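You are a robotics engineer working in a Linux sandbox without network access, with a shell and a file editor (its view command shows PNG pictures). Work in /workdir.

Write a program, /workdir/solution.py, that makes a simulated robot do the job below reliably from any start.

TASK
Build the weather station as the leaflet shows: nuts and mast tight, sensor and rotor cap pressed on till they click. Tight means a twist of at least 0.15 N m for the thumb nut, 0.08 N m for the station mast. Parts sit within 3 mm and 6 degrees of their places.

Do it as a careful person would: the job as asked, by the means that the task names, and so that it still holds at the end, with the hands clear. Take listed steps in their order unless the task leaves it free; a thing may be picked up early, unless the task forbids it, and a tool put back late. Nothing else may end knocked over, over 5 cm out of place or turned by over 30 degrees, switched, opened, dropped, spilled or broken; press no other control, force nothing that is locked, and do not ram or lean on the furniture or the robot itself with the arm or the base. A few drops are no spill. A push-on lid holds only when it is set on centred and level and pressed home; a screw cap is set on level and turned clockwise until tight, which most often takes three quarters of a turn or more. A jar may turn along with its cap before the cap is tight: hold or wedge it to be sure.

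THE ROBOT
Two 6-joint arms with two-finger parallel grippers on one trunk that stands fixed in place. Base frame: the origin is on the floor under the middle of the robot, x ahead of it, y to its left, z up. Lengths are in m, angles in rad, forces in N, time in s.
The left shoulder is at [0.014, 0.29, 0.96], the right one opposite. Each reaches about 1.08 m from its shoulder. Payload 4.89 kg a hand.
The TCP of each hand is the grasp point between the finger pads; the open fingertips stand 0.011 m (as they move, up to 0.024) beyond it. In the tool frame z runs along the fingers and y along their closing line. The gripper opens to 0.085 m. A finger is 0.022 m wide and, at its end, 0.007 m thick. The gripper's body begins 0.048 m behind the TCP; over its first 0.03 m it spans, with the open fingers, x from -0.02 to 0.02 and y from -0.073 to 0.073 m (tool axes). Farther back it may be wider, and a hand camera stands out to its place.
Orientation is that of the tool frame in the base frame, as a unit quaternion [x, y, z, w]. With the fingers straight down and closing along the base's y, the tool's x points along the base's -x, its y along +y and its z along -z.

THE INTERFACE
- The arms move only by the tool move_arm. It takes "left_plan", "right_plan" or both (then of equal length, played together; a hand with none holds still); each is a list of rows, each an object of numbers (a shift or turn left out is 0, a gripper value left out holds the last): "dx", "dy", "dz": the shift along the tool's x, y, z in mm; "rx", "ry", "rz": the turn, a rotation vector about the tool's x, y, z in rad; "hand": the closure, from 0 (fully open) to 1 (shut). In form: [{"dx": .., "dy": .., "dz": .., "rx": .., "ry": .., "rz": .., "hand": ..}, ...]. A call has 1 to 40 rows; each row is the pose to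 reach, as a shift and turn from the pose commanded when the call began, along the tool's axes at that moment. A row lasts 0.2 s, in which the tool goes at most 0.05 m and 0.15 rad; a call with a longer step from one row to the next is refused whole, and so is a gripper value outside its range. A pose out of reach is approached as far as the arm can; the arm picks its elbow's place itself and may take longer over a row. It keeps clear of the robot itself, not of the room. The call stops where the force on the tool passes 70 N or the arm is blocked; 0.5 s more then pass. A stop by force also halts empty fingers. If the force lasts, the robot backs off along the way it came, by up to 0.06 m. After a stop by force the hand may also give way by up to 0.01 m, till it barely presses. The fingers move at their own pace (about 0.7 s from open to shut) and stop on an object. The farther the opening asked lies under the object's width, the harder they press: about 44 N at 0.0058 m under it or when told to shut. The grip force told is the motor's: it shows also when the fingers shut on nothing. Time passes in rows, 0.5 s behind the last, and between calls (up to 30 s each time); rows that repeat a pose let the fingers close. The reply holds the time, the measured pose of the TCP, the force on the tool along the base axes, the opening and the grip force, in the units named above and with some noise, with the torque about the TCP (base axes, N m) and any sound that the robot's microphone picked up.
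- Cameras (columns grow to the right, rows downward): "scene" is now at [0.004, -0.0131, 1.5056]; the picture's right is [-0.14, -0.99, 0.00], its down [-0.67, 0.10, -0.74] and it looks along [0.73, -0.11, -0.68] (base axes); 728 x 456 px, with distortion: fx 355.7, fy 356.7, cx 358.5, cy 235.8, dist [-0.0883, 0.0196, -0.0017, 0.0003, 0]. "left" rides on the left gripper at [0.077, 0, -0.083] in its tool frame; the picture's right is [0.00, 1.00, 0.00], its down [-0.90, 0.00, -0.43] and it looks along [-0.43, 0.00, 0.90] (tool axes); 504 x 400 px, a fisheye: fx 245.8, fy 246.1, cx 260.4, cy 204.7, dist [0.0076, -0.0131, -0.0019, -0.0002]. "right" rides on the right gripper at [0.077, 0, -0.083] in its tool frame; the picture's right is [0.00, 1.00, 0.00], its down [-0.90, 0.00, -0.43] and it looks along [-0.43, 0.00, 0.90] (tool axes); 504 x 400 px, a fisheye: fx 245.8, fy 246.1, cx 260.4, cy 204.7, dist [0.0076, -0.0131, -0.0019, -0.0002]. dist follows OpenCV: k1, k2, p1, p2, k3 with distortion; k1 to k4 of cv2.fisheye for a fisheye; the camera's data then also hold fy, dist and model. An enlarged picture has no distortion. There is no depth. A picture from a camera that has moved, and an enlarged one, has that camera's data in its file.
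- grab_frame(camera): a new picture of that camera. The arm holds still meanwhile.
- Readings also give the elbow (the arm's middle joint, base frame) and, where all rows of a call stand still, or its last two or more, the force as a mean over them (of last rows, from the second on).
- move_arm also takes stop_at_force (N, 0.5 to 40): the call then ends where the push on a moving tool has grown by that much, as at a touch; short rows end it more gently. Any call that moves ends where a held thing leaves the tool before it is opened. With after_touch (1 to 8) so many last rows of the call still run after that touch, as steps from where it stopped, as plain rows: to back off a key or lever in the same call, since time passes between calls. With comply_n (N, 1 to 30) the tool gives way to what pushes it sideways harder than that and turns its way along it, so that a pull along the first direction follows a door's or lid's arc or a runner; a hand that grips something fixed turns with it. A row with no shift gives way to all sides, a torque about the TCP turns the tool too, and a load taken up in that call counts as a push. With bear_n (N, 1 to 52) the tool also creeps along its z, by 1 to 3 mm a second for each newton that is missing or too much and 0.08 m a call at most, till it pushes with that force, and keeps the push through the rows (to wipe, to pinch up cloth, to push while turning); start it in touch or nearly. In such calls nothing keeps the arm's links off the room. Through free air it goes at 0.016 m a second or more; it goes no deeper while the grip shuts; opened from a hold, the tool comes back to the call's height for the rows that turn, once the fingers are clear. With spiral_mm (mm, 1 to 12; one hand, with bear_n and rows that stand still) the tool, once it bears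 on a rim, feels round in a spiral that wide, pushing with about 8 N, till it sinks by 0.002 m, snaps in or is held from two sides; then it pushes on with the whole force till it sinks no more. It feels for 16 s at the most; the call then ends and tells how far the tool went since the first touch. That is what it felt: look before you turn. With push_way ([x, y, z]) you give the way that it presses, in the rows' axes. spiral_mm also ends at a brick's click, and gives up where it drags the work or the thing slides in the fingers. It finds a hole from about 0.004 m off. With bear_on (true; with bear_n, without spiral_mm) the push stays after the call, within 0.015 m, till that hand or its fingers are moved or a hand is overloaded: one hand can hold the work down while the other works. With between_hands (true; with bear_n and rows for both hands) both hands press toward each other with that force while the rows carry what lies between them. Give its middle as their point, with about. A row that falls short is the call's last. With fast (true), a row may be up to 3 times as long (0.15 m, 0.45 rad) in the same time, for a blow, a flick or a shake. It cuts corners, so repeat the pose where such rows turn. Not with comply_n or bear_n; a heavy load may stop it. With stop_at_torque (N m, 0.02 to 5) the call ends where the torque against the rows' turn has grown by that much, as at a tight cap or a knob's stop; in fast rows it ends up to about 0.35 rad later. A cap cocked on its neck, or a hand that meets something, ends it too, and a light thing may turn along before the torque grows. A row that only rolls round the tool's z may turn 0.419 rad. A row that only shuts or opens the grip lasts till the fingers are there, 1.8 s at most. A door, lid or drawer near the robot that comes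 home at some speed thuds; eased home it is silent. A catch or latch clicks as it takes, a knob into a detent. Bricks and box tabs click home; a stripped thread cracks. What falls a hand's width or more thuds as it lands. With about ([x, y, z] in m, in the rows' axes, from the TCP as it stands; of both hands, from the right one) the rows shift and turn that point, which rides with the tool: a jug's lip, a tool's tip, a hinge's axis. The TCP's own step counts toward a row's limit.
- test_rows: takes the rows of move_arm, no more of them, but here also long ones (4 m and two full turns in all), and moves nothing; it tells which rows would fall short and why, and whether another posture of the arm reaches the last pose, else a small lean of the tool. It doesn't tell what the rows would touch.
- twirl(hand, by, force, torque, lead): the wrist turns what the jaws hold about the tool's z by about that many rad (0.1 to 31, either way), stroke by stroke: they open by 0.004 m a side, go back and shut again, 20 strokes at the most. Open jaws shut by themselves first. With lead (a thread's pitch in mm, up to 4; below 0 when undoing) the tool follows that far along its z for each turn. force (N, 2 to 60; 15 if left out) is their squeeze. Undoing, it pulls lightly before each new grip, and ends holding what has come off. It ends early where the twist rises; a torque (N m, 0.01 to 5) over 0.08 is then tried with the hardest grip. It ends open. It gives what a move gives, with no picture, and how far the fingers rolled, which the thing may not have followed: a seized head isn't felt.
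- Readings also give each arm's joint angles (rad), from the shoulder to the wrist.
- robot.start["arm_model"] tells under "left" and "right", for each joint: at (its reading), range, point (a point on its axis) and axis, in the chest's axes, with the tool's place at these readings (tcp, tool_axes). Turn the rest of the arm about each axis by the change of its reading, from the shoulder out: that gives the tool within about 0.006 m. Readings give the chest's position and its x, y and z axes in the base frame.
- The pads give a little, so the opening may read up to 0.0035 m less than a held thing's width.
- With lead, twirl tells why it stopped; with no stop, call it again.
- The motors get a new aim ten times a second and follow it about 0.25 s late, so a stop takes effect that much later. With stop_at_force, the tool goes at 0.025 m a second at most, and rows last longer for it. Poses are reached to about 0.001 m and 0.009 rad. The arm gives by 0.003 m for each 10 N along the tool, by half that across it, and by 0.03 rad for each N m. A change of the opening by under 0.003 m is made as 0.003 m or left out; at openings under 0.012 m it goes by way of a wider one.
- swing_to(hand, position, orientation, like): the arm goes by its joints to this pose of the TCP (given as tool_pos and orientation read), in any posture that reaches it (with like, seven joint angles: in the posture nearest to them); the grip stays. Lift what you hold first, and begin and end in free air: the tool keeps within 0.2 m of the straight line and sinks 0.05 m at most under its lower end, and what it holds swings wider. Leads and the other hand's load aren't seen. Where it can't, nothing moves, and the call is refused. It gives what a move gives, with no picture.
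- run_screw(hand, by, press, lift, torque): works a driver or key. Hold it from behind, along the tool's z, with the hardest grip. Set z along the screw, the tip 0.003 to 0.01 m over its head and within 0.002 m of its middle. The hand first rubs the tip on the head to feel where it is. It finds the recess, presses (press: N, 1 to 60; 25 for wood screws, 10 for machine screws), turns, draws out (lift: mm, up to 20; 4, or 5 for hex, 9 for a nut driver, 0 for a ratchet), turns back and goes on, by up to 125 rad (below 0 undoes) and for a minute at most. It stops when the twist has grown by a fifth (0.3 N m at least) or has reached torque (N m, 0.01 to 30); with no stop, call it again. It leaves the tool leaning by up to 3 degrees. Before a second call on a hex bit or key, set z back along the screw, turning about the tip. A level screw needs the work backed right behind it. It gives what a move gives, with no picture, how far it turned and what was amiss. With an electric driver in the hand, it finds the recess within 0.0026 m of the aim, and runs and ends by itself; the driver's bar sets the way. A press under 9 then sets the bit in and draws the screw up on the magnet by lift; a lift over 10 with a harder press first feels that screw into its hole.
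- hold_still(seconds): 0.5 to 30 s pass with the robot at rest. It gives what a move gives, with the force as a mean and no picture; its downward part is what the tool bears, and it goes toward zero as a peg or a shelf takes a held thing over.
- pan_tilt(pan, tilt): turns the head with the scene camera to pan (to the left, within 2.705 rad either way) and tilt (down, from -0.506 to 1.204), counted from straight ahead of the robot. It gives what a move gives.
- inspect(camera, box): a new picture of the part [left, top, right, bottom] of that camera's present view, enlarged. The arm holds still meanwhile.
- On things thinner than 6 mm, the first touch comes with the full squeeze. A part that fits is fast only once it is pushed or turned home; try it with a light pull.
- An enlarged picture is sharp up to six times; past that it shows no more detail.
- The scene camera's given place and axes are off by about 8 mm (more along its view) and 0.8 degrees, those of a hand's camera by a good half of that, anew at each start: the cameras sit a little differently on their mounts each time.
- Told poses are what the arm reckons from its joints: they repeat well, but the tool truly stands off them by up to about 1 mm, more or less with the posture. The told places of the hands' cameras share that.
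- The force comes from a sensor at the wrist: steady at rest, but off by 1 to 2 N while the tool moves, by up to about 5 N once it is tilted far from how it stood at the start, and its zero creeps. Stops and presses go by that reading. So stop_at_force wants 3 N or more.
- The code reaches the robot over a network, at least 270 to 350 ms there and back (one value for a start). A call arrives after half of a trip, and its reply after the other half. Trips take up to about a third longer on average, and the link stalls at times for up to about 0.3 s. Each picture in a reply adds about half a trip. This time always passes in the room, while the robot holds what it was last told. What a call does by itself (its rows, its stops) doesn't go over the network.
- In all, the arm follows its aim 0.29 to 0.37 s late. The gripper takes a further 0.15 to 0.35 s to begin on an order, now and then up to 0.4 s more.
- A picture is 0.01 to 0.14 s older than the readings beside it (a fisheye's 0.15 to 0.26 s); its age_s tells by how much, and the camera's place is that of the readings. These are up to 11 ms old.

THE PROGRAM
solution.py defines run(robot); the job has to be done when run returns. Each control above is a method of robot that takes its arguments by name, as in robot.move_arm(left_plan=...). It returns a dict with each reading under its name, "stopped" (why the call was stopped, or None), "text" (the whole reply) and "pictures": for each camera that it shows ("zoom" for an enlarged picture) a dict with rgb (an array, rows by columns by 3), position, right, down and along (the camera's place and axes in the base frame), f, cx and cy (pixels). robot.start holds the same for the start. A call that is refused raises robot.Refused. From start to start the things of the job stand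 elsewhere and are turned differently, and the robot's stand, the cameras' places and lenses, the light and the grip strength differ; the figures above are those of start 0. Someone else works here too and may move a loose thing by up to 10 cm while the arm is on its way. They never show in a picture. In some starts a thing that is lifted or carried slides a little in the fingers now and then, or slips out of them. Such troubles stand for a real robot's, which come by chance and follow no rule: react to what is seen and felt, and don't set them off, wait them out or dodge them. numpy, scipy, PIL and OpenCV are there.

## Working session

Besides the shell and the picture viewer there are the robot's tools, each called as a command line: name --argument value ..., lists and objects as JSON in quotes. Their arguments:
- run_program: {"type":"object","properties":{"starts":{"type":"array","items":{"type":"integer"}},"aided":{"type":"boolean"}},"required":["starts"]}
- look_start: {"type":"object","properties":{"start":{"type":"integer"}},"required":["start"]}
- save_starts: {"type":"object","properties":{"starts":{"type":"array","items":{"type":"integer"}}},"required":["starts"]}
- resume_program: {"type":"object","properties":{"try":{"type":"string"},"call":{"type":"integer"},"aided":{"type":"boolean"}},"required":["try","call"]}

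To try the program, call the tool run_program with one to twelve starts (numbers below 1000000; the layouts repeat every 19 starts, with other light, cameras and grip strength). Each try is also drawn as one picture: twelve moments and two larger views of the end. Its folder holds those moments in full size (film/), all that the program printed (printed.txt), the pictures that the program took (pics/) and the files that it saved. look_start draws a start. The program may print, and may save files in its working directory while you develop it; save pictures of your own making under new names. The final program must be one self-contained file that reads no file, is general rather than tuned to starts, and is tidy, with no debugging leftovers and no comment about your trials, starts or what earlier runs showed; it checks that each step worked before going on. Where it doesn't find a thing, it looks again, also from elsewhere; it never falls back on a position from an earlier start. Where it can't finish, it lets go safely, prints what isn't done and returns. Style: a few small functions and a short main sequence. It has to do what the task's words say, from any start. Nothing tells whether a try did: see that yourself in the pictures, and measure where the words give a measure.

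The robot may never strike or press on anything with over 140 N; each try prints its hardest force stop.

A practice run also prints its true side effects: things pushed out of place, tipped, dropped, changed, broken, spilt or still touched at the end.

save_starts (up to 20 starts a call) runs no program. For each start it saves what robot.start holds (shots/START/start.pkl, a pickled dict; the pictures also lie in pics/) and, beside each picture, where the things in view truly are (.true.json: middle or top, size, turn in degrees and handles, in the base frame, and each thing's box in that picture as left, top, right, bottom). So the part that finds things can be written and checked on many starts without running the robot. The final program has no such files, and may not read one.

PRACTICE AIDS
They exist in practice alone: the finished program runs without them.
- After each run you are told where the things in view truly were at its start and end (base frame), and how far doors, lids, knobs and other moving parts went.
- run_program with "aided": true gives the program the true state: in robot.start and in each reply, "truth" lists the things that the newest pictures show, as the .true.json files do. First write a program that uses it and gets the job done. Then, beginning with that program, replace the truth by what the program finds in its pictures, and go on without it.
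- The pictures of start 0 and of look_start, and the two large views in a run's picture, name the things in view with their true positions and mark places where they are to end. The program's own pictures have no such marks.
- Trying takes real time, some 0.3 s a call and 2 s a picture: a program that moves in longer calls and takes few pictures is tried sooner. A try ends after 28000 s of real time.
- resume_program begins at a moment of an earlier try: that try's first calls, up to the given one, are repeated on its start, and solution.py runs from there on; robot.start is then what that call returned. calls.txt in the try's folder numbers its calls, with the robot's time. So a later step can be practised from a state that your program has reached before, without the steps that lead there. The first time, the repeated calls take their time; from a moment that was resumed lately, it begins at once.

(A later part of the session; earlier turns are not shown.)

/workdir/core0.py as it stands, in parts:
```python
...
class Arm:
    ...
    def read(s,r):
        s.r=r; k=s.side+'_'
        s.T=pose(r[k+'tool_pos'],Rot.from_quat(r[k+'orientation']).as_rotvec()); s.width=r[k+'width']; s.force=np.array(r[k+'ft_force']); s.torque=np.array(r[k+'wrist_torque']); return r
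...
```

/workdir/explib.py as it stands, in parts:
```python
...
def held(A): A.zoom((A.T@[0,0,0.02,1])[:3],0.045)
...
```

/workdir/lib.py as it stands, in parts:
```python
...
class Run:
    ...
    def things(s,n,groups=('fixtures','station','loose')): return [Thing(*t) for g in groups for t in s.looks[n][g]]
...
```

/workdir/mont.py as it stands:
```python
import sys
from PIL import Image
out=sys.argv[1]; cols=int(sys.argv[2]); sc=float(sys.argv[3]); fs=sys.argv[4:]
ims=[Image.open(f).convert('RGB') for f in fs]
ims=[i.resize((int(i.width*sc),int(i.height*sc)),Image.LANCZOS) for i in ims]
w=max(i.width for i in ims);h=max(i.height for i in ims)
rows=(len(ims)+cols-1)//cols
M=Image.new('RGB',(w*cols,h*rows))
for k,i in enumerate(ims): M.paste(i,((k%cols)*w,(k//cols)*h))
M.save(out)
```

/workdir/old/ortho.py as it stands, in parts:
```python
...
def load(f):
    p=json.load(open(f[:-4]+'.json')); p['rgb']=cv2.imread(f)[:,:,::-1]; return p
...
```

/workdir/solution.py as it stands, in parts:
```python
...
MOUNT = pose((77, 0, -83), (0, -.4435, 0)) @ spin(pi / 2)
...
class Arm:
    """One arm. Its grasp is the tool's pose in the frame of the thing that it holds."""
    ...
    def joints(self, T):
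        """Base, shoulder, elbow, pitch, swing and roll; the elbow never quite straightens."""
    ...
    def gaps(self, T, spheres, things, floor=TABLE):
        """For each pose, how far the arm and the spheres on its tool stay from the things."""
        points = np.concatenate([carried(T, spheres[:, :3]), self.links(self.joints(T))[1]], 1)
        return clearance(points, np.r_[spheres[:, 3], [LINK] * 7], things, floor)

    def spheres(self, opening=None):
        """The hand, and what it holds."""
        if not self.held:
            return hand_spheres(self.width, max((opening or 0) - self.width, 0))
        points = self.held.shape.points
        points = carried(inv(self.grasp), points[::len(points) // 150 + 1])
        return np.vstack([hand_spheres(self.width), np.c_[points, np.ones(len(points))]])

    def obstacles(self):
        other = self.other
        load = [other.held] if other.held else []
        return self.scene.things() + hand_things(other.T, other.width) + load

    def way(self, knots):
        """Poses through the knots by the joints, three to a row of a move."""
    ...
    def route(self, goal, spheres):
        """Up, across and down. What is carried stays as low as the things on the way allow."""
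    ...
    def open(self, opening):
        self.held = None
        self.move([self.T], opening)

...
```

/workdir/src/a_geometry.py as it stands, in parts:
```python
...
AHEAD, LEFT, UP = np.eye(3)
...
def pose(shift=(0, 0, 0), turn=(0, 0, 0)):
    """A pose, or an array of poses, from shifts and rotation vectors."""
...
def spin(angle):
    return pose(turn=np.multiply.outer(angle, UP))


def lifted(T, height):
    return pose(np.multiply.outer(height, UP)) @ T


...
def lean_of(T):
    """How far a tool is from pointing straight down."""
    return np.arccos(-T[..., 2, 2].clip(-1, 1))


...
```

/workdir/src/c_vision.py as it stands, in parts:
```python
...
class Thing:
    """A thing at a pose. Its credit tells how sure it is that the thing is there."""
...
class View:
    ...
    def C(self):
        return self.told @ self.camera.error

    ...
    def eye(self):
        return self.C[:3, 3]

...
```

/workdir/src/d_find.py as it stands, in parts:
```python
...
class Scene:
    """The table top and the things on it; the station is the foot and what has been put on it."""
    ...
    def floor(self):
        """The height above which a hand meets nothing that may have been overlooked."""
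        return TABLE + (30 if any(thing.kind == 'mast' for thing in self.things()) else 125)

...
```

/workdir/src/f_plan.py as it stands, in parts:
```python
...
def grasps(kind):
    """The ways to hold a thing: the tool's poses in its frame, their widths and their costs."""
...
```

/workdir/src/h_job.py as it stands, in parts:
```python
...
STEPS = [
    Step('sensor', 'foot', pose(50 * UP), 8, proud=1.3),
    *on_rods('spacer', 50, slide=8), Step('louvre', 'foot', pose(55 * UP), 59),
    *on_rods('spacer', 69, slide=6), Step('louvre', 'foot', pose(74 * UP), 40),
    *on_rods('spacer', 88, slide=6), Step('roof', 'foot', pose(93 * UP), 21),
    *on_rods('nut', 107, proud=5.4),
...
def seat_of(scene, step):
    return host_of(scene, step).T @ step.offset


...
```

run_program --starts '[247,248,249,250,252,254,258,260,262,265]'

```text
start 247: the program ran to its end; ended at 1943 s after 671 calls; force stops 0; side effects: none; picture: runs/031_start247/film.png
truly, at the start (base frame, m): station foot middle [0.877, -0.193, 0.802], turned 4.0 degrees; shield louvre middle [0.716, -0.094, 0.747], turned -63.0 degrees; shield louvre middle [0.786, 0.075, 0.747], turned -165.0 degrees; shield roof middle [0.906, -0.068, 0.753], turned 163.0 degrees; shield spacer middle [0.654, 0.22, 0.748], turned -5.0 degrees; shield spacer middle [0.674, 0.137, 0.748], turned -108.0 degrees; shield spacer middle [0.695, 0.072, 0.748], turned 75.0 degrees; shield spacer middle [0.96, 0.329, 0.748], turned -37.0 degrees; shield spacer middle [0.801, -0.103, 0.748], turned 88.0 degrees; shield spacer middle [0.913, 0.021, 0.748], turned -134.0 degrees; wind vane middle [0.988, -0.43, 0.754], turned 120.0 degrees; spindle collar middle [0.638, -0.512, 0.749], turned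 122.0 degrees; rotor hub middle [0.785, -0.629, 0.748], turned 140.0 degrees; wind cup middle [0.657, -0.436, 0.748], turned 53.0 degrees; wind cup middle [0.757, -0.432, 0.756], turned 144.0 degrees; wind cup middle [0.651, -0.268, 0.747], turned 112.0 degrees
truly, at the end (base frame, m): station foot middle [0.7, -0.089, 0.802], turned 71.0 degrees; shield louvre middle [0.701, -0.089, 0.821], turned 71.0 degrees; shield louvre middle [0.701, -0.089, 0.802], turned -109.0 degrees; shield roof middle [0.7, -0.09, 0.846], turned -108.0 degrees; shield spacer middle [0.689, -0.125, 0.836], turned -22.0 degrees; shield spacer middle [0.688, -0.125, 0.817], turned -114.0 degrees; shield spacer middle [0.712, -0.053, 0.798], turned 98.0 degrees; shield spacer middle [0.712, -0.054, 0.836], turned 34.0 degrees; shield spacer middle [0.712, -0.053, 0.817], turned -129.0 degrees; wind vane middle [0.696, -0.104, 0.913], turned 72.0 degrees; spindle collar middle [0.7, -0.09, 0.926], turned 126.0 degrees; rotor hub middle [0.7, -0.09, 0.943], turned -167.0 degrees; wind cup middle [0.725, -0.123, 0.954], turned -47.0 degrees; wind cup middle [0.659, -0.095, 0.954], turned -167.0 degrees; wind cup middle [0.716, -0.052, 0.954], turned 73.0 degrees; air sensor middle [0.7, -0.089, 0.807], turned 162.0 degrees
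Trying again: the louvre is no longer there.
Trying again: the spacer slipped.
The weather station is built.

start 248: the program ran to its end; ended at 1562 s after 480 calls; force stops 0; side effects: none; picture: runs/031_start248/film.png
truly, at the start (base frame, m): station foot middle [0.691, -0.13, 0.802], turned -97.0 degrees; shield louvre middle [0.716, 0.037, 0.747], turned -5.0 degrees; shield louvre middle [0.683, 0.349, 0.747], turned 71.0 degrees; shield roof middle [0.861, -0.032, 0.753], turned 142.0 degrees; shield spacer middle [0.675, 0.125, 0.748], turned -15.0 degrees; shield spacer middle [1.031, 0.082, 0.748], turned 156.0 degrees; shield spacer middle [0.828, 0.148, 0.756], turned -165.0 degrees; shield spacer middle [0.967, 0.215, 0.748], turned 81.0 degrees; shield spacer middle [0.839, 0.064, 0.748], turned 53.0 degrees; shield spacer middle [0.838, 0.358, 0.748], turned -146.0 degrees; wind vane middle [1.005, -0.061, 0.754], turned -112.0 degrees; spindle collar middle [0.917, -0.286, 0.749], turned 62.0 degrees; rotor hub middle [0.825, -0.231, 0.748], turned 141.0 degrees; wind cup middle [0.671, -0.266, 0.747], turned -112.0 degrees; wind cup middle [0.738, -0.617, 0.747], turned 75.0 degrees; wind cup middle [0.665, -0.516, 0.75], turned -113.0 degrees
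truly, at the end (base frame, m): station foot middle [0.69, -0.13, 0.802], turned -97.0 degrees; shield louvre middle [0.691, -0.129, 0.802], turned -97.0 degrees; shield louvre middle [0.691, -0.129, 0.821], turned 82.0 degrees; shield roof middle [0.691, -0.13, 0.846], turned -97.0 degrees; shield spacer middle [0.686, -0.166, 0.798], turned -29.0 degrees; shield spacer middle [0.685, -0.167, 0.817], turned 146.0 degrees; shield spacer middle [0.696, -0.092, 0.817], turned -162.0 degrees; shield spacer middle [0.695, -0.091, 0.836], turned 74.0 degrees; shield spacer middle [0.696, -0.092, 0.798], turned 26.0 degrees; wind vane middle [0.693, -0.116, 0.913], turned -96.0 degrees; spindle collar middle [0.691, -0.13, 0.926], turned 65.0 degrees; rotor hub middle [0.691, -0.13, 0.943], turned 143.0 degrees; wind cup middle [0.833, 0.023, 0.749], turned 60.0 degrees; wind cup middle [0.738, -0.617, 0.747], turned 75.0 degrees; wind cup middle [0.665, -0.516, 0.75], turned -113.0 degrees; air sensor middle [0.69, -0.13, 0.807], turned 173.0 degrees
Trying again: the spacer is no longer there.
Trying again: no free way.
Trying again: no free way.
Trying again: no free way.
Trying again: no free way.
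Trying again: no free way.
Trying again: no free way.
Trying again: no free way.
Trying again: no free way.
Not finished: no free way. Not yet put on: cup, cup, cup, cap.

start 249: the program ran to its end; ended at 2000 s after 668 calls; force stops 0; side effects: none; picture: runs/031_start249/film.png
truly, at the start (base frame, m): station foot middle [0.709, -0.157, 0.802], turned -166.0 degrees; shield louvre middle [0.736, 0.007, 0.747], turned 72.0 degrees; shield louvre middle [0.953, 0.123, 0.747], turned 101.0 degrees; shield roof middle [0.888, -0.029, 0.753], turned 176.0 degrees; shield spacer middle [0.879, 0.13, 0.747], turned -119.0 degrees; shield spacer middle [0.63, -0.025, 0.748], turned 109.0 degrees; shield spacer middle [0.899, 0.285, 0.748], turned -120.0 degrees; shield spacer middle [0.775, 0.099, 0.748], turned -34.0 degrees; shield spacer middle [0.666, 0.152, 0.748], turned -96.0 degrees; shield spacer middle [0.75, 0.302, 0.748], turned -69.0 degrees; wind vane middle [0.937, -0.253, 0.754], turned 110.0 degrees; spindle collar middle [0.637, -0.459, 0.749], turned 0.0 degrees; rotor hub middle [1.037, -0.241, 0.748], turned -29.0 degrees; wind cup middle [0.71, -0.271, 0.748], turned 58.0 degrees; wind cup middle [0.79, -0.581, 0.747], turned -164.0 degrees; wind cup middle [0.914, -0.555, 0.747], turned -118.0 degrees
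truly, at the end (base frame, m): station foot middle [0.714, -0.09, 0.802], turned -166.0 degrees; shield louvre middle [0.715, -0.09, 0.821], turned -166.0 degrees; shield louvre middle [0.714, -0.09, 0.802], turned -166.0 degrees; shield roof middle [0.714, -0.091, 0.846], turned -166.0 degrees; shield spacer middle [0.678, -0.1, 0.817], turned -53.0 degrees; shield spacer middle [0.751, -0.08, 0.798], turned 136.0 degrees; shield spacer middle [0.678, -0.099, 0.836], turned -133.0 degrees; shield spacer middle [0.677, -0.099, 0.798], turned -44.0 degrees; shield spacer middle [0.75, -0.081, 0.817], turned -106.0 degrees; shield spacer middle [0.751, -0.081, 0.836], turned -80.0 degrees; wind vane middle [0.728, -0.087, 0.913], turned -165.0 degrees; spindle collar middle [0.714, -0.091, 0.926], turned 0.0 degrees; rotor hub middle [0.714, -0.091, 0.943], turned -48.0 degrees; wind cup middle [0.673, -0.096, 0.954], turned -168.0 degrees; wind cup middle [0.739, -0.124, 0.954], turned -48.0 degrees; wind cup middle [0.731, -0.053, 0.954], turned 72.0 degrees
Trying again: the fingers missed the offered cup.
The weather station is built.

start 250: the program ran to its end; ended at 2743 s after 905 calls; force stops 0; side effects: none; picture: runs/031_start250/film.png
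truly, at the start (base frame, m): station foot middle [0.868, -0.176, 0.802], turned -86.0 degrees; shield louvre middle [0.695, 0.046, 0.747], turned 89.0 degrees; shield louvre middle [0.702, -0.136, 0.747], turned 161.0 degrees; shield roof middle [0.878, 0.022, 0.753], turned -98.0 degrees; shield spacer middle [0.629, 0.264, 0.748], turned 3.0 degrees; shield spacer middle [0.817, -0.034, 0.748], turned -82.0 degrees; shield spacer middle [0.78, -0.056, 0.748], turned -132.0 degrees; shield spacer middle [0.642, 0.299, 0.748], turned -126.0 degrees; wind vane middle [0.967, -0.525, 0.754], turned 150.0 degrees; spindle collar middle [0.741, -0.245, 0.749], turned 12.0 degrees; rotor hub middle [0.653, -0.293, 0.748], turned 162.0 degrees; wind cup middle [0.728, -0.578, 0.747], turned 70.0 degrees; wind cup middle [0.961, -0.219, 0.747], turned -95.0 degrees; wind cup middle [0.952, -0.395, 0.747], turned -175.0 degrees; air sensor middle [0.95, 0.083, 0.748], turned -20.0 degrees; thumb nut middle [1.013, 0.277, 0.747], turned 75.0 degrees
truly, at the end (base frame, m): station foot middle [0.684, -0.121, 0.802], turned -85.0 degrees; shield louvre middle [0.684, -0.12, 0.802], turned 96.0 degrees; shield louvre middle [0.684, -0.121, 0.821], turned -85.0 degrees; shield roof middle [0.684, -0.12, 0.846], turned -85.0 degrees; shield spacer middle [0.681, -0.083, 0.836], turned 13.0 degrees; shield spacer middle [0.688, -0.158, 0.798], turned -101.0 degrees; shield spacer middle [0.681, -0.083, 0.798], turned -140.0 degrees; shield spacer middle [0.687, -0.159, 0.836], turned -125.0 degrees; wind vane middle [0.683, -0.106, 0.913], turned -85.0 degrees; spindle collar middle [0.684, -0.12, 0.926], turned 15.0 degrees; rotor hub middle [0.684, -0.12, 0.943],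 turned 154.0 degrees; wind cup middle [0.649, -0.098, 0.954], turned 154.0 degrees; wind cup middle [0.683, -0.161, 0.954], turned -86.0 degrees; wind cup middle [0.721, -0.1, 0.954], turned 34.0 degrees; air sensor middle [0.684, -0.121, 0.807], turned 140.0 degrees; thumb nut middle [0.688, -0.159, 0.854], turned 29.0 degrees
Trying again: the louvre sits badly in the fingers.
Trying again: the louvre sits badly in the fingers.
Trying again: the roof slipped.
Trying again: stopped in row 2 (left hand): the held thing left the tool; the commanded pose is now the measured one.
Trying again: the cup slipped.
Trying again: the cup slipped.
Trying again: the cup was not between the fingers.
Trying again: the cup was not between the fingers.
Trying again: the cap slipped.
The weather station is built.

start 252: the program ran to its end; ended at 1946 s after 641 calls; force stops 0; side effects: none; picture: runs/031_start252/film.png
truly, at the start (base frame, m): station foot middle [0.838, -0.168, 0.802], turned -179.0 degrees; shield louvre middle [0.71, -0.015, 0.747], turned -94.0 degrees; shield louvre middle [0.8, -0.023, 0.747], turned -99.0 degrees; shield roof middle [0.88, -0.015, 0.753], turned -90.0 degrees; shield spacer middle [0.682, -0.23, 0.748], turned 64.0 degrees; shield spacer middle [0.637, -0.087, 0.748], turned -77.0 degrees; shield spacer middle [0.974, -0.035, 0.748], turned 20.0 degrees; shield spacer middle [0.703, 0.076, 0.748], turned -111.0 degrees; shield spacer middle [0.886, 0.277, 0.748], turned -78.0 degrees; shield spacer middle [0.784, 0.234, 0.748], turned 178.0 degrees; wind vane middle [0.757, -0.306, 0.754], turned 42.0 degrees; spindle collar middle [0.793, -0.661, 0.749], turned 69.0 degrees; rotor hub middle [0.72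, -0.683, 0.748], turned 86.0 degrees; wind cup middle [0.979, -0.516, 0.747], turned -25.0 degrees; wind cup middle [0.748, -0.533, 0.756], turned -178.0 degrees; wind cup middle [0.953, -0.292, 0.748], turned -123.0 degrees
truly, at the end (base frame, m): station foot middle [0.745, -0.045, 0.802], turned -89.0 degrees; shield louvre middle [0.745, -0.046, 0.802], turned -88.0 degrees; shield louvre middle [0.746, -0.045, 0.821], turned -89.0 degrees; shield roof middle [0.746, -0.045, 0.846], turned -89.0 degrees; shield spacer middle [0.744, -0.008, 0.817], turned 75.0 degrees; shield spacer middle [0.744, -0.008, 0.798], turned -74.0 degrees; shield spacer middle [0.746, -0.084, 0.817], turned 12.0 degrees; shield spacer middle [0.746, -0.083, 0.798], turned -124.0 degrees; shield spacer middle [0.745, -0.007, 0.836], turned 173.0 degrees; wind vane middle [0.745, -0.031, 0.913], turned -89.0 degrees; spindle collar middle [0.745, -0.045, 0.926], turned 94.0 degrees; rotor hub middle [0.746, -0.044, 0.943], turned 151.0 degrees; wind cup middle [0.712, -0.021, 0.954], turned 151.0 degrees; wind cup middle [0.784, -0.027, 0.954], turned 31.0 degrees; wind cup middle [0.742, -0.086, 0.954], turned -89.0 degrees; air sensor middle [0.745, -0.045, 0.807], turned 92.0 degrees
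The weather station is built.

start 254: the program ran to its end; ended at 1985 s after 674 calls; force stops 0; side effects: none; picture: runs/031_start254/film.png
truly, at the start (base frame, m): station foot middle [0.905, -0.267, 0.802], turned -4.0 degrees; shield louvre middle [0.683, -0.209, 0.747], turned -179.0 degrees; shield louvre middle [0.859, 0.248, 0.747], turned -1.0 degrees; shield roof middle [0.852, -0.057, 0.753], turned -101.0 degrees; shield spacer middle [0.678, -0.031, 0.748], turned 79.0 degrees; shield spacer middle [0.754, 0.038, 0.756], turned -94.0 degrees; shield spacer middle [1.012, -0.037, 0.748], turned 153.0 degrees; shield spacer middle [0.818, -0.166, 0.748], turned 165.0 degrees; shield spacer middle [0.778, -0.135, 0.748], turned 85.0 degrees; wind vane middle [0.706, -0.323, 0.754], turned 177.0 degrees; spindle collar middle [0.702, -0.274, 0.749], turned 160.0 degrees; rotor hub middle [0.856, -0.761, 0.748], turned 15.0 degrees; wind cup middle [0.676, -0.257, 0.747], turned 14.0 degrees; wind cup middle [0.721, -0.117, 0.748], turned 122.0 degrees; wind cup middle [0.923, -0.658, 0.747], turned -17.0 degrees; air sensor middle [0.699, 0.091, 0.752], turned -130.0 degrees
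truly, at the end (base frame, m): station foot middle [0.685, -0.076, 0.802], turned 86.0 degrees; shield louvre middle [0.686, -0.076, 0.802], turned -94.0 degrees; shield louvre middle [0.686, -0.075, 0.821], turned -94.0 degrees; shield roof middle [0.685, -0.077, 0.846], turned -94.0 degrees; shield spacer middle [0.688, -0.038, 0.817], turned 99.0 degrees; shield spacer middle [0.688, -0.038, 0.798], turned -97.0 degrees; shield spacer middle [0.688, -0.039, 0.836], turned 167.0 degrees; shield spacer middle [0.682, -0.114, 0.798], turned 85.0 degrees; wind vane middle [0.684, -0.091, 0.913], turned 86.0 degrees; spindle collar middle [0.684, -0.077, 0.926], turned -146.0 degrees; rotor hub middle [0.684, -0.077, 0.943], turned 86.0 degrees; wind cup middle [0.691, -0.036, 0.954], turned 86.0 degrees; wind cup middle [0.646, -0.091, 0.954], turned -154.0 degrees; wind cup middle [0.717, -0.103, 0.954], turned -34.0 degrees; air sensor middle [0.685, -0.076, 0.807], turned -54.0 degrees; thumb nut middle [0.688, -0.038, 0.854], turned 156.0 degrees
The weather station is built.

start 258: the program ran to its end; ended at 2117 s after 701 calls; force stops 0; side effects: none; picture: runs/031_start258/film.png
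truly, at the start (base frame, m): station foot middle [0.955, -0.195, 0.802], turned 160.0 degrees; shield louvre middle [0.727, 0.005, 0.747], turned -160.0 degrees; shield louvre middle [0.858, 0.029, 0.747], turned -90.0 degrees; shield roof middle [0.978, 0.05, 0.753], turned -180.0 degrees; shield spacer middle [0.818, -0.074, 0.748], turned 138.0 degrees; shield spacer middle [0.958, 0.133, 0.748], turned -159.0 degrees; shield spacer middle [0.879, 0.129, 0.756], turned -114.0 degrees; shield spacer middle [0.705, 0.168, 0.748], turned 25.0 degrees; shield spacer middle [0.837, 0.327, 0.748], turned -51.0 degrees; shield spacer middle [0.935, -0.053, 0.748], turned -121.0 degrees; wind vane middle [0.771, -0.458, 0.762], turned -98.0 degrees; spindle collar middle [0.812, -0.265, 0.749], turned 123.0 degrees; rotor hub middle [0.905, -0.499, 0.756], turned 104.0 degrees; wind cup middle [0.748, -0.217, 0.747], turned -64.0 degrees; wind cup middle [0.855, -0.664, 0.748], turned -55.0 degrees; wind cup middle [0.964, -0.459, 0.747], turned -115.0 degrees
truly, at the end (base frame, m): station foot middle [0.746, 0.015, 0.802], turned -178.0 degrees; shield louvre middle [0.745, 0.015, 0.802], turned -178.0 degrees; shield louvre middle [0.747, 0.015, 0.821], turned 2.0 degrees; shield roof middle [0.746, 0.015, 0.846], turned -178.0 degrees; shield spacer middle [0.785, 0.016, 0.836], turned -152.0 degrees; shield spacer middle [0.784, 0.016, 0.817], turned -139.0 degrees; shield spacer middle [0.708, 0.012, 0.798], turned 3.0 degrees; shield spacer middle [0.709, 0.013, 0.836], turned -53.0 degrees; shield spacer middle [0.708, 0.014, 0.817], turned -110.0 degrees; wind vane middle [0.76, 0.015, 0.913], turned -178.0 degrees; spindle collar middle [0.746, 0.014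, 0.926], turned 105.0 degrees; rotor hub middle [0.746, 0.015, 0.943], turned 178.0 degrees; wind cup middle [0.705, 0.02, 0.954], turned 178.0 degrees; wind cup middle [0.772, 0.047, 0.954], turned 58.0 degrees; wind cup middle [0.762, -0.024, 0.954], turned -62.0 degrees; air sensor middle [0.746, 0.015, 0.807], turned 69.0 degrees
Trying again: the nut slipped.
Trying again: the vane slipped.
Trying again: the cap sits badly in the fingers.
The weather station is built.

start 260: the program ran to its end; ended at 1936 s after 643 calls; force stops 0; side effects: none; picture: runs/031_start260/film.png
truly, at the start (base frame, m): station foot middle [0.941, -0.219, 0.802], turned 171.0 degrees; shield louvre middle [0.776, -0.006, 0.747], turned -77.0 degrees; shield louvre middle [0.762, -0.231, 0.747], turned 95.0 degrees; shield roof middle [0.904, -0.009, 0.753], turned -28.0 degrees; shield spacer middle [0.786, -0.141, 0.748], turned -172.0 degrees; shield spacer middle [0.686, -0.147, 0.748], turned -10.0 degrees; shield spacer middle [0.688, 0.224, 0.748], turned -163.0 degrees; shield spacer middle [0.742, 0.085, 0.756], turned -171.0 degrees; shield spacer middle [0.738, 0.18, 0.756], turned 170.0 degrees; shield spacer middle [0.834, 0.302, 0.748], turned 63.0 degrees; wind vane middle [0.792, -0.623, 0.76], turned 116.0 degrees; spindle collar middle [0.964, -0.32, 0.749], turned -98.0 degrees; rotor hub middle [0.912, -0.548, 0.748], turned 120.0 degrees; wind cup middle [0.73, -0.644, 0.747], turned 166.0 degrees; wind cup middle [0.657, -0.529, 0.753], turned 54.0 degrees; wind cup middle [0.679, -0.284, 0.748], turned -41.0 degrees
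truly, at the end (base frame, m): station foot middle [0.715, -0.016, 0.802], turned 171.0 degrees; shield louvre middle [0.716, -0.015, 0.821], turned 171.0 degrees; shield louvre middle [0.715, -0.015, 0.802], turned 171.0 degrees; shield roof middle [0.716, -0.016, 0.846], turned -9.0 degrees; shield spacer middle [0.678, -0.009, 0.798], turned -149.0 degrees; shield spacer middle [0.753, -0.022, 0.817], turned -4.0 degrees; shield spacer middle [0.753, -0.022, 0.836], turned -170.0 degrees; shield spacer middle [0.753, -0.022, 0.798], turned -151.0 degrees; shield spacer middle [0.678, -0.009, 0.817], turned 134.0 degrees; shield spacer middle [0.678, -0.01, 0.836], turned 61.0 degrees; wind vane middle [0.729, -0.018, 0.913], turned 171.0 degrees; spindle collar middle [0.715, -0.016, 0.926], turned -85.0 degrees; rotor hub middle [0.716, -0.017, 0.943], turned 171.0 degrees; wind cup middle [0.745, 0.013, 0.954], turned 51.0 degrees; wind cup middle [0.726, -0.057, 0.954], turned -69.0 degrees; wind cup middle [0.676, -0.006, 0.954], turned 171.0 degrees
Trying again: the spacer is no longer there.
The weather station is built.

start 262: the program ran to its end; ended at 1955 s after 626 calls; force stops 0; side effects: none; picture: runs/031_start262/film.png
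truly, at the start (base frame, m): station foot middle [0.784, -0.153, 0.802], turned -90.0 degrees; shield louvre middle [0.654, 0.059, 0.747], turned -84.0 degrees; shield louvre middle [0.649, -0.134, 0.747], turned 66.0 degrees; shield roof middle [0.844, 0.066, 0.753], turned 172.0 degrees; shield spacer middle [0.647, 0.27, 0.748], turned 20.0 degrees; shield spacer middle [0.93, -0.036, 0.748], turned -94.0 degrees; shield spacer middle [0.978, 0.177, 0.748], turned -1.0 degrees; shield spacer middle [0.985, 0.328, 0.748], turned 102.0 degrees; shield spacer middle [0.844, 0.006, 0.748], turned 29.0 degrees; shield spacer middle [0.737, -0.011, 0.748], turned 23.0 degrees; wind vane middle [0.936, -0.192, 0.754], turned 149.0 degrees; spindle collar middle [0.682, -0.36, 0.749], turned 95.0 degrees; rotor hub middle [0.666, -0.465, 0.748], turned -72.0 degrees; wind cup middle [0.65, -0.34, 0.747], turned 59.0 degrees; wind cup middle [0.986, -0.461, 0.747], turned 56.0 degrees; wind cup middle [0.914, -0.47, 0.749], turned 65.0 degrees
truly, at the end (base frame, m): station foot middle [0.685, -0.136, 0.802], turned -90.0 degrees; shield louvre middle [0.685, -0.137, 0.802], turned -91.0 degrees; shield louvre middle [0.685, -0.137, 0.821], turned 90.0 degrees; shield roof middle [0.685, -0.136, 0.846], turned 90.0 degrees; shield spacer middle [0.686, -0.174, 0.817], turned 24.0 degrees; shield spacer middle [0.685, -0.098, 0.817], turned -100.0 degrees; shield spacer middle [0.684, -0.099, 0.836], turned 5.0 degrees; shield spacer middle [0.685, -0.174, 0.836], turned 98.0 degrees; shield spacer middle [0.685, -0.175, 0.798], turned -8.0 degrees; shield spacer middle [0.685, -0.098, 0.798], turned 21.0 degrees; wind vane middle [0.686, -0.122, 0.913], turned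 -90.0 degrees; spindle collar middle [0.685, -0.137, 0.926], turned 105.0 degrees; rotor hub middle [0.686, -0.137, 0.943], turned -89.0 degrees; wind cup middle [0.682, -0.178, 0.954], turned -89.0 degrees; wind cup middle [0.651, -0.113, 0.954], turned 151.0 degrees; wind cup middle [0.723, -0.119, 0.954], turned 31.0 degrees
Trying again: the nut is no longer there.
The weather station is built.

start 265: the program ran to its end; ended at 2128 s after 688 calls; force stops 0; side effects: none; picture: runs/031_start265/film.png
truly, at the start (base frame, m): station foot middle [0.919, -0.241, 0.802], turned 160.0 degrees; shield louvre middle [0.644, 0.259, 0.747], turned -99.0 degrees; shield louvre middle [0.724, -0.216, 0.747], turned 102.0 degrees; shield roof middle [0.941, 0.036, 0.753], turned 4.0 degrees; shield spacer middle [0.768, 0.267, 0.748], turned -77.0 degrees; shield spacer middle [0.792, -0.211, 0.748], turned -17.0 degrees; shield spacer middle [0.652, 0.016, 0.748], turned -150.0 degrees; shield spacer middle [0.746, 0.162, 0.756], turned 14.0 degrees; shield spacer middle [0.822, -0.04, 0.748], turned -111.0 degrees; shield spacer middle [1.047, 0.057, 0.748], turned -132.0 degrees; wind vane middle [0.901, -0.537, 0.76], turned -176.0 degrees; spindle collar middle [0.773, -0.313, 0.749], turned -136.0 degrees; rotor hub middle [0.945, -0.385, 0.748], turned -151.0 degrees; wind cup middle [0.955, -0.472, 0.748], turned 39.0 degrees; wind cup middle [0.861, -0.671, 0.747], turned 27.0 degrees; wind cup middle [0.975, -0.605, 0.747], turned 92.0 degrees
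truly, at the end (base frame, m): station foot middle [0.698, -0.075, 0.802], turned -177.0 degrees; shield louvre middle [0.698, -0.075, 0.821], turned -177.0 degrees; shield louvre middle [0.698, -0.074, 0.802], turned -178.0 degrees; shield roof middle [0.699, -0.074, 0.846], turned 2.0 degrees; shield spacer middle [0.736, -0.073, 0.817], turned -24.0 degrees; shield spacer middle [0.736, -0.072, 0.798], turned -133.0 degrees; shield spacer middle [0.661, -0.077, 0.817], turned -6.0 degrees; shield spacer middle [0.66, -0.077, 0.798], turned -117.0 degrees; shield spacer middle [0.66, -0.077, 0.836], turned -138.0 degrees; wind vane middle [0.712, -0.074, 0.913], turned -178.0 degrees; spindle collar middle [0.698, -0.074, 0.926], turned -142.0 degrees; rotor hub middle [0.699, -0.075, 0.943], turned -177.0 degrees; wind cup middle [0.657, -0.072, 0.954], turned -177.0 degrees; wind cup middle [0.722, -0.04, 0.954], turned 63.0 degrees; wind cup middle [0.718, -0.112, 0.954], turned -57.0 degrees; air sensor middle [0.698, -0.075, 0.807], turned 95.0 degrees
Trying again: the spacer is no longer there.
Trying again: the nut slipped.
Trying again: the cup slipped.
The weather station is built.
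```

```bash
cd /workdir; cmp solution.py old/final_031.py && ls runs/031_start248 && ls runs/031_start248/pics | tail -30 && tail -45 runs/031_start248/calls.txt | cut -c1-260
```

```text
calls.txt
film
film.png
pics
printed.txt
solution.py
480_zoom.json
480_zoom.png
486_zoom.json
486_zoom.png
491_zoom.json
491_zoom.png
493_zoom.json
493_zoom.png
495_zoom.json
495_zoom.png
497_zoom.json
497_zoom.png
499_zoom.json
499_zoom.png
506_zoom.json
506_zoom.png
511_zoom.json
511_zoom.png
513_zoom.json
513_zoom.png
515_zoom.json
515_zoom.png
517_zoom.json
517_zoom.png
521_zoom.json
521_zoom.png
528_zoom.json
528_zoom.png
530_zoom.json
530_zoom.png
436 1460.8 s inspect
437 1463.3 s move_arm
438 1463.6 s inspect
439 1466.7 s move_arm
440 1467.0 s inspect
441 1470.3 s move_arm
442 1470.6 s inspect
443 1475.5 s move_arm
444 1475.8 s inspect
445 1477.8 s move_arm
446 1480.3 s move_arm
447 1482.8 s move_arm
448 1484.7 s move_arm
449 1488.1 s move_arm
450 1488.4 s inspect
451 1490.5 s move_arm
452 1495.5 s move_arm
453 1497.1 s move_arm
454 1499.4 s move_arm
455 1499.7 s inspect
456 1502.3 s move_arm
457 1502.6 s inspect
458 1505.9 s move_arm
459 1506.2 s inspect
460 1509.3 s move_arm
461 1509.6 s inspect
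462 1516.7 s move_arm
463 1522.5 s move_arm
464 1526.1 s move_arm
465 1526.4 s inspect
466 1528.3 s move_arm
467 1530.8 s move_arm
468 1532.4 s move_arm
469 1534.4 s move_arm
470 1540.4 s move_arm
471 1542.3 s move_arm
472 1542.6 s inspect
473 1548.1 s move_arm
474 1548.4 s inspect
475 1550.2 s move_arm
476 1552.8 s move_arm
477 1554.4 s move_arm
478 1556.0 s move_arm
479 1558.1 s move_arm
480 1561.7 s move_arm
```

View /workdir/runs/031_start248/film.png

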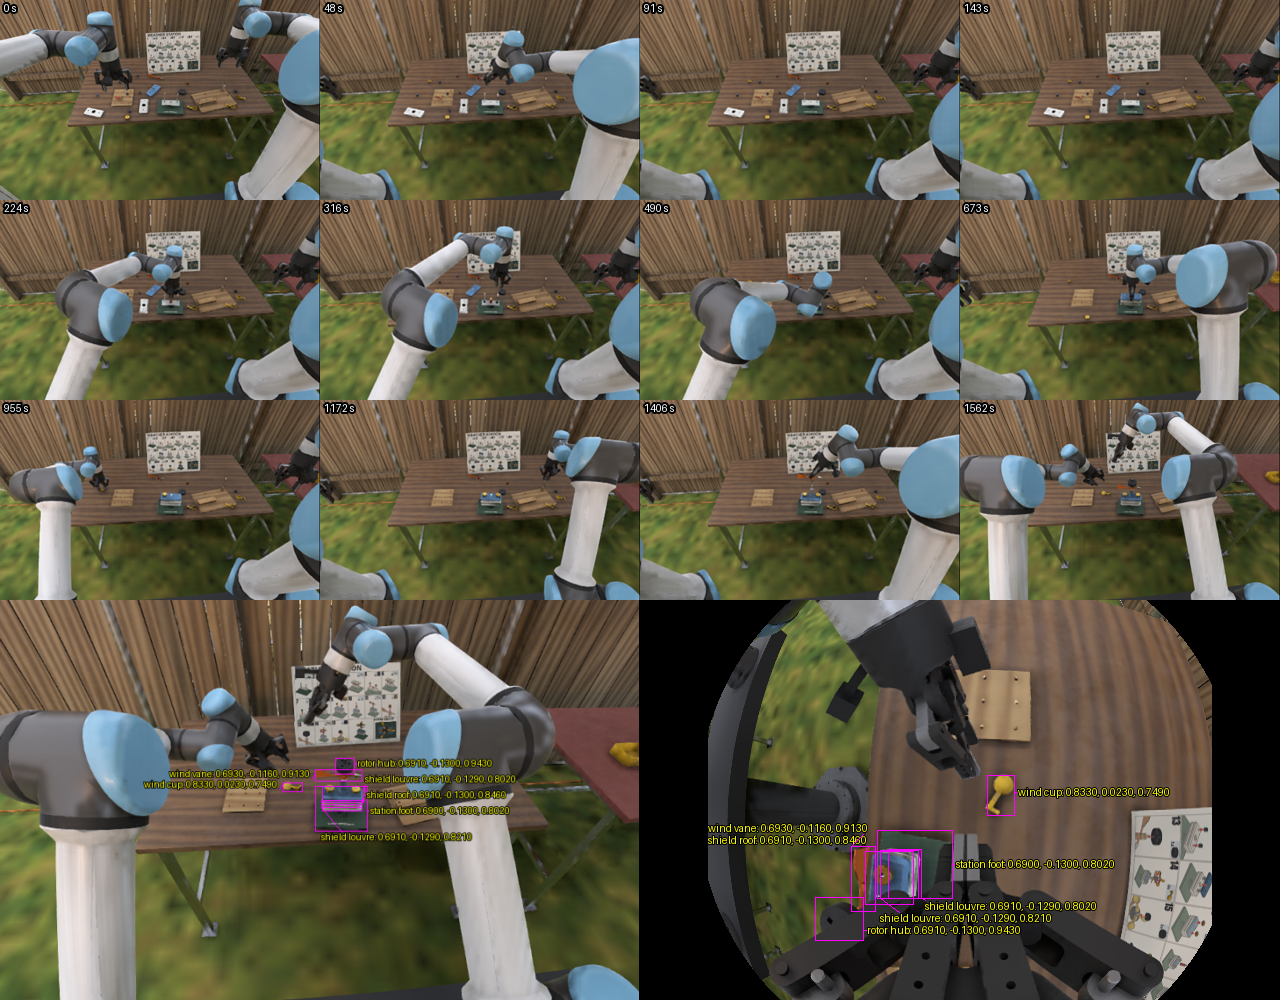

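```bash
cd /workdir && for n in 511 513 515 517 521 528 530; do echo $n $(cat runs/031_start248/pics/${n}_zoom.json | cut -c1-260); done; ls runs/031_start248/film; python mont.py tmp/a.png 4 0.75 runs/031_start248/pics/{511,513,515,517,521,528,530}_zoom.png; head -5 runs/031_start248/calls.txt
```

```text
511 {"position": [0.6165, -0.1404, 1.1121], "right": [-0.1353, 0.9908, -0.0013], "down": [0.8932, 0.1225, 0.4326], "along": [0.4288, 0.0574, -0.9016], "f": 891.1, "cx": 245.4, "cy": 266.6, "age_s": 0.19}
513 {"position": [0.6909, -0.1428, 1.172], "right": [-0.0006, 1.0, 0.0022], "down": [0.9693, 0.0001, 0.2457], "along": [0.2457, 0.0023, -0.9693], "f": 722.6, "cx": 255.1, "cy": 456.4, "age_s": 0.173}
515 {"position": [0.6727, -0.2659, 1.0472], "right": [0.2625, 0.9649, -0.005], "down": [0.9373, -0.2538, 0.2387], "along": [0.2291, -0.0674, -0.971], "f": 509.5, "cx": 250.1, "cy": 409.7, "age_s": 0.166}
517 {"position": [0.5821, -0.2424, 0.9188], "right": [0.2589, 0.9659, 0.0045], "down": [0.7083, -0.193, 0.679], "along": [0.6567, -0.1726, -0.7342], "f": 727.6, "cx": 253.4, "cy": 459.0, "age_s": 0.176}
521 {"position": [0.6304, -0.2868, 0.9141], "right": [0.5586, -0.8208, 0.1196], "down": [-0.7084, -0.547, -0.446], "along": [0.4314, 0.1643, -0.887], "f": 646.6, "cx": 314.6, "cy": 100.2, "age_s": 0.155}
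528 {"position": [0.7142, 0.0582, 0.9048], "right": [-0.1059, 0.8709, -0.4798], "down": [0.7609, 0.3816, 0.5248], "along": [0.6402, -0.3095, -0.7031], "f": 728.2, "cx": 275.8, "cy": 176.8, "age_s": 0.154}
530 {"position": [0.8404, -0.007, 0.9696], "right": [0.9845, -0.0142, -0.1752], "down": [-0.0227, -0.9987, -0.0465], "along": [-0.1743, 0.0497, -0.9835], "f": 715.4, "cx": 227.2, "cy": 335.4, "age_s": 0.188}
00_0s.png
01_48s.png
02_91s.png
03_143s.png
04_224s.png
05_316s.png
06_490s.png
07_673s.png
08_955s.png
09_1172s.png
10_1406s.png
11_1562s.png
1 2.7 s move_arm
2 7.7 s move_arm
3 7.9 s inspect
4 12.5 s move_arm
5 18.4 s move_arm
```

View /workdir/tmp/a.png

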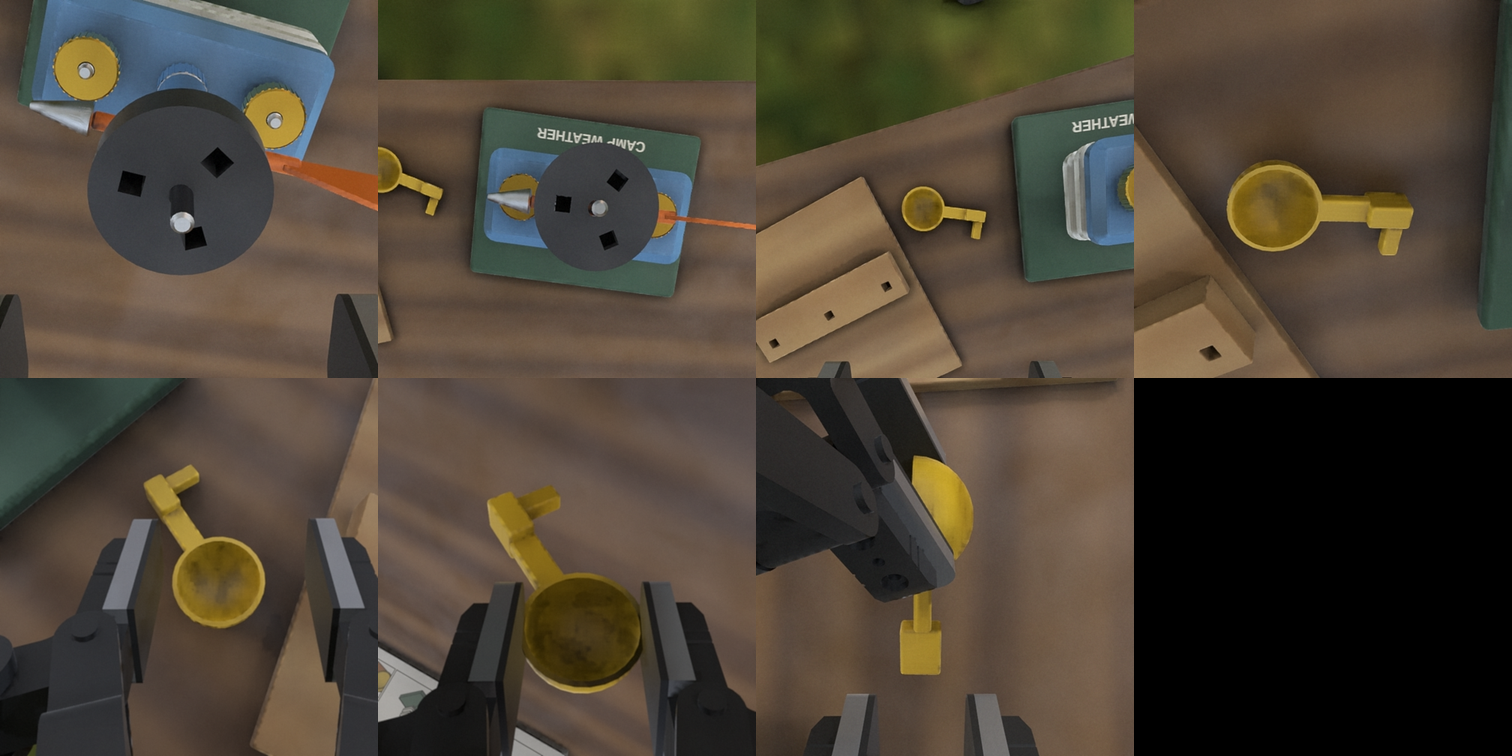

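```bash
cd /workdir && cat st.py && cat > tmp/r248.py <<'E'
import json
exec(open('/workdir/lib.py').read())
def tool(n):
    p=json.load(open(f'/workdir/runs/031_start248/pics/{n}_zoom.json')); C=np.eye(4)
    C[:3]=np.array([p[k] for k in('right','down','along','position')]).T; C[:3,3]*=1000
    u,_,v=np.linalg.svd(C[:3,:3]); C[:3,:3]=u@v
    return C@inv(MOUNT)
class Rb:
    start=dict(pictures=dict(left={},right={}),left_orientation=[0,1,0,0],right_orientation=[0,1,0,0],left_tool_pos=[.5,.1,1],right_tool_pos=[.5,-.1,1],left_width=.04,right_width=.01)
def state248():
    sc=Scene(); L,R=arms=[Arm(Rb,n,sc) for n in('left','right')]; L.other,R.other=R,L
    foot=Thing('foot',pose((690,-130,740))@spin(np.radians(-97))); sc.station=[foot]
    for s in STEPS[:16]:
        sc.station.append(Thing(s.kind,seat_of(sc,s)))
    L.T,L.width=tool(528)@pose(-45*UP),42.; R.T,R.width=tool(530)@pose(40*UP),9.5
    G,w,c=grasps('cup'); R.grasp=G[24]; R.held=Thing('cup',R.T@inv(R.grasp)); R.hold=9.5
    return arms,sc
if __name__=='__main__':
    (L,R),sc=state248(); np.set_printoptions(precision=2,suppress=True,linewidth=150)
    for a in L,R: print(a.name,a.T,a.joints(a.T),lean_of(a.T))
    print('cup',R.held.middle)
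    for a in L,R:
        try: print(a.name,len(a.route(a.home,a.spheres())))
        except Mishap as e: print(a.name,e)
    for name,th in dict(all=L.obstacles(),scene=sc.things(),hand=L.obstacles()[-5:-1],cup=L.obstacles()[-1:]).items():
        print(name,L.gaps(lifted(L.T,np.arange(0,500,25.)),L.spheres(),th))
    tr=L.way(np.array([L.T,L.home])); print(L.gaps(tr,L.spheres(),L.obstacles(),sc.floor()))
    print(sc.floor(), tr[::3,:3,3].T)
E
python tmp/r248.py
```

```text
"state of a recorded run at a look: arms, scene"
exec(open('/workdir/lib.py').read())
class _Rb:
    Refused=KeyError
def state(R,n):
    rb=_Rb(); rb.start=R.calls[0][2]; sc=Scene(); arms=[Arm(rb,s,sc) for s in('left','right')]; arms[0].other,arms[1].other=arms[::-1]
    ns=sorted(R.looks); d=R.looks[n]
    v=[R.view(m) for m in ns[:3]]; tiles=[R.view(m) for m in ns[3:] if m<62 and R.view(m).eye[2]>1100 ]
    sc.chart(v)
    sc.fixtures,sc.station,sc.loose=[[Thing(*t) for t in d[g]] for g in('fixtures','station','loose')]
    if sc.station: sc.site=sc.station[0].T[:3,3]
    for a in arms: a.camera=R.cams[a.name]; a.T=a.home
    return arms,sc
left [[ -0.96  -0.11   0.25 797.84]
 [ -0.21   0.87  -0.44  57.67]
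 [ -0.17  -0.48  -0.86 885.38]
 [  0.     0.     0.     1.  ]] [-0.17  0.82  1.4   0.36 -0.4   0.42] 0.5349747393502755
right [[  0.1    0.98  -0.15 814.9 ]
 [  0.88  -0.01   0.47 -16.58]
 [  0.46  -0.18  -0.87 827.07]
 [  0.     0.     0.     1.  ]] [ 0.19  0.54  0.9  -0.06  0.52 -1.8 ] 0.5189233261811098
cup [805.08 -26.96 797.2 ]
left no free way
right 27
all [ 4.53  1.36  1.15 -0.81  5.42 15.   15.   15.   15.   15.   15.   15.   15.   15.   15.   15.   15.   15.   15.   15.  ]
scene [15. 15. 15. 15. 15. 15. 15. 15. 15. 15. 15. 15. 15. 15. 15. 15. 15. 15. 15. 15.]
hand [ 4.53  1.36  1.15 -0.81  5.42 15.   15.   15.   15.   15.   15.   15.   15.   15.   15.   15.   15.   15.   15.   15.  ]
cup [15. 15. 15. 15. 15. 15. 15. 15. 15. 15. 15. 15. 15. 15. 15. 15. 15. 15. 15. 15.]
[ 4.53  4.98 12.33 15.   15.   15.   15.   15.   15.   15.   15.   15.   15.   15.   15.   15.   15.   15.   15.   15.   15.   15.   15.   15.
 15.   15.   15.   15.   15.   15.   15.   15.   15.   15.   15.   15.   15.   15.   15.   15.   15.   15.   15.   15.   15.   15.   15.   15.
 15.   15.   15.   15.   15.   15.   15.  ]
770.0 [[ 797.84  800.22  800.04  797.24  791.79  783.67  772.85  759.33  743.11  724.24  702.75  678.72  652.2   623.34  592.26  559.16  524.22  487.73
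   450.  ]
 [  57.67   93.32  129.16  165.03  200.73  236.07  270.86  304.89  337.94  369.77  400.14  428.81  455.54  480.04  502.08  521.35  537.62  550.58
   560.  ]
 [ 885.38  901.58  917.51  933.14  948.45  963.38  977.9   991.96 1005.53 1018.54 1030.95 1042.69 1053.7  1063.91 1073.24 1081.61 1088.94 1095.1
  1100.  ]]
```

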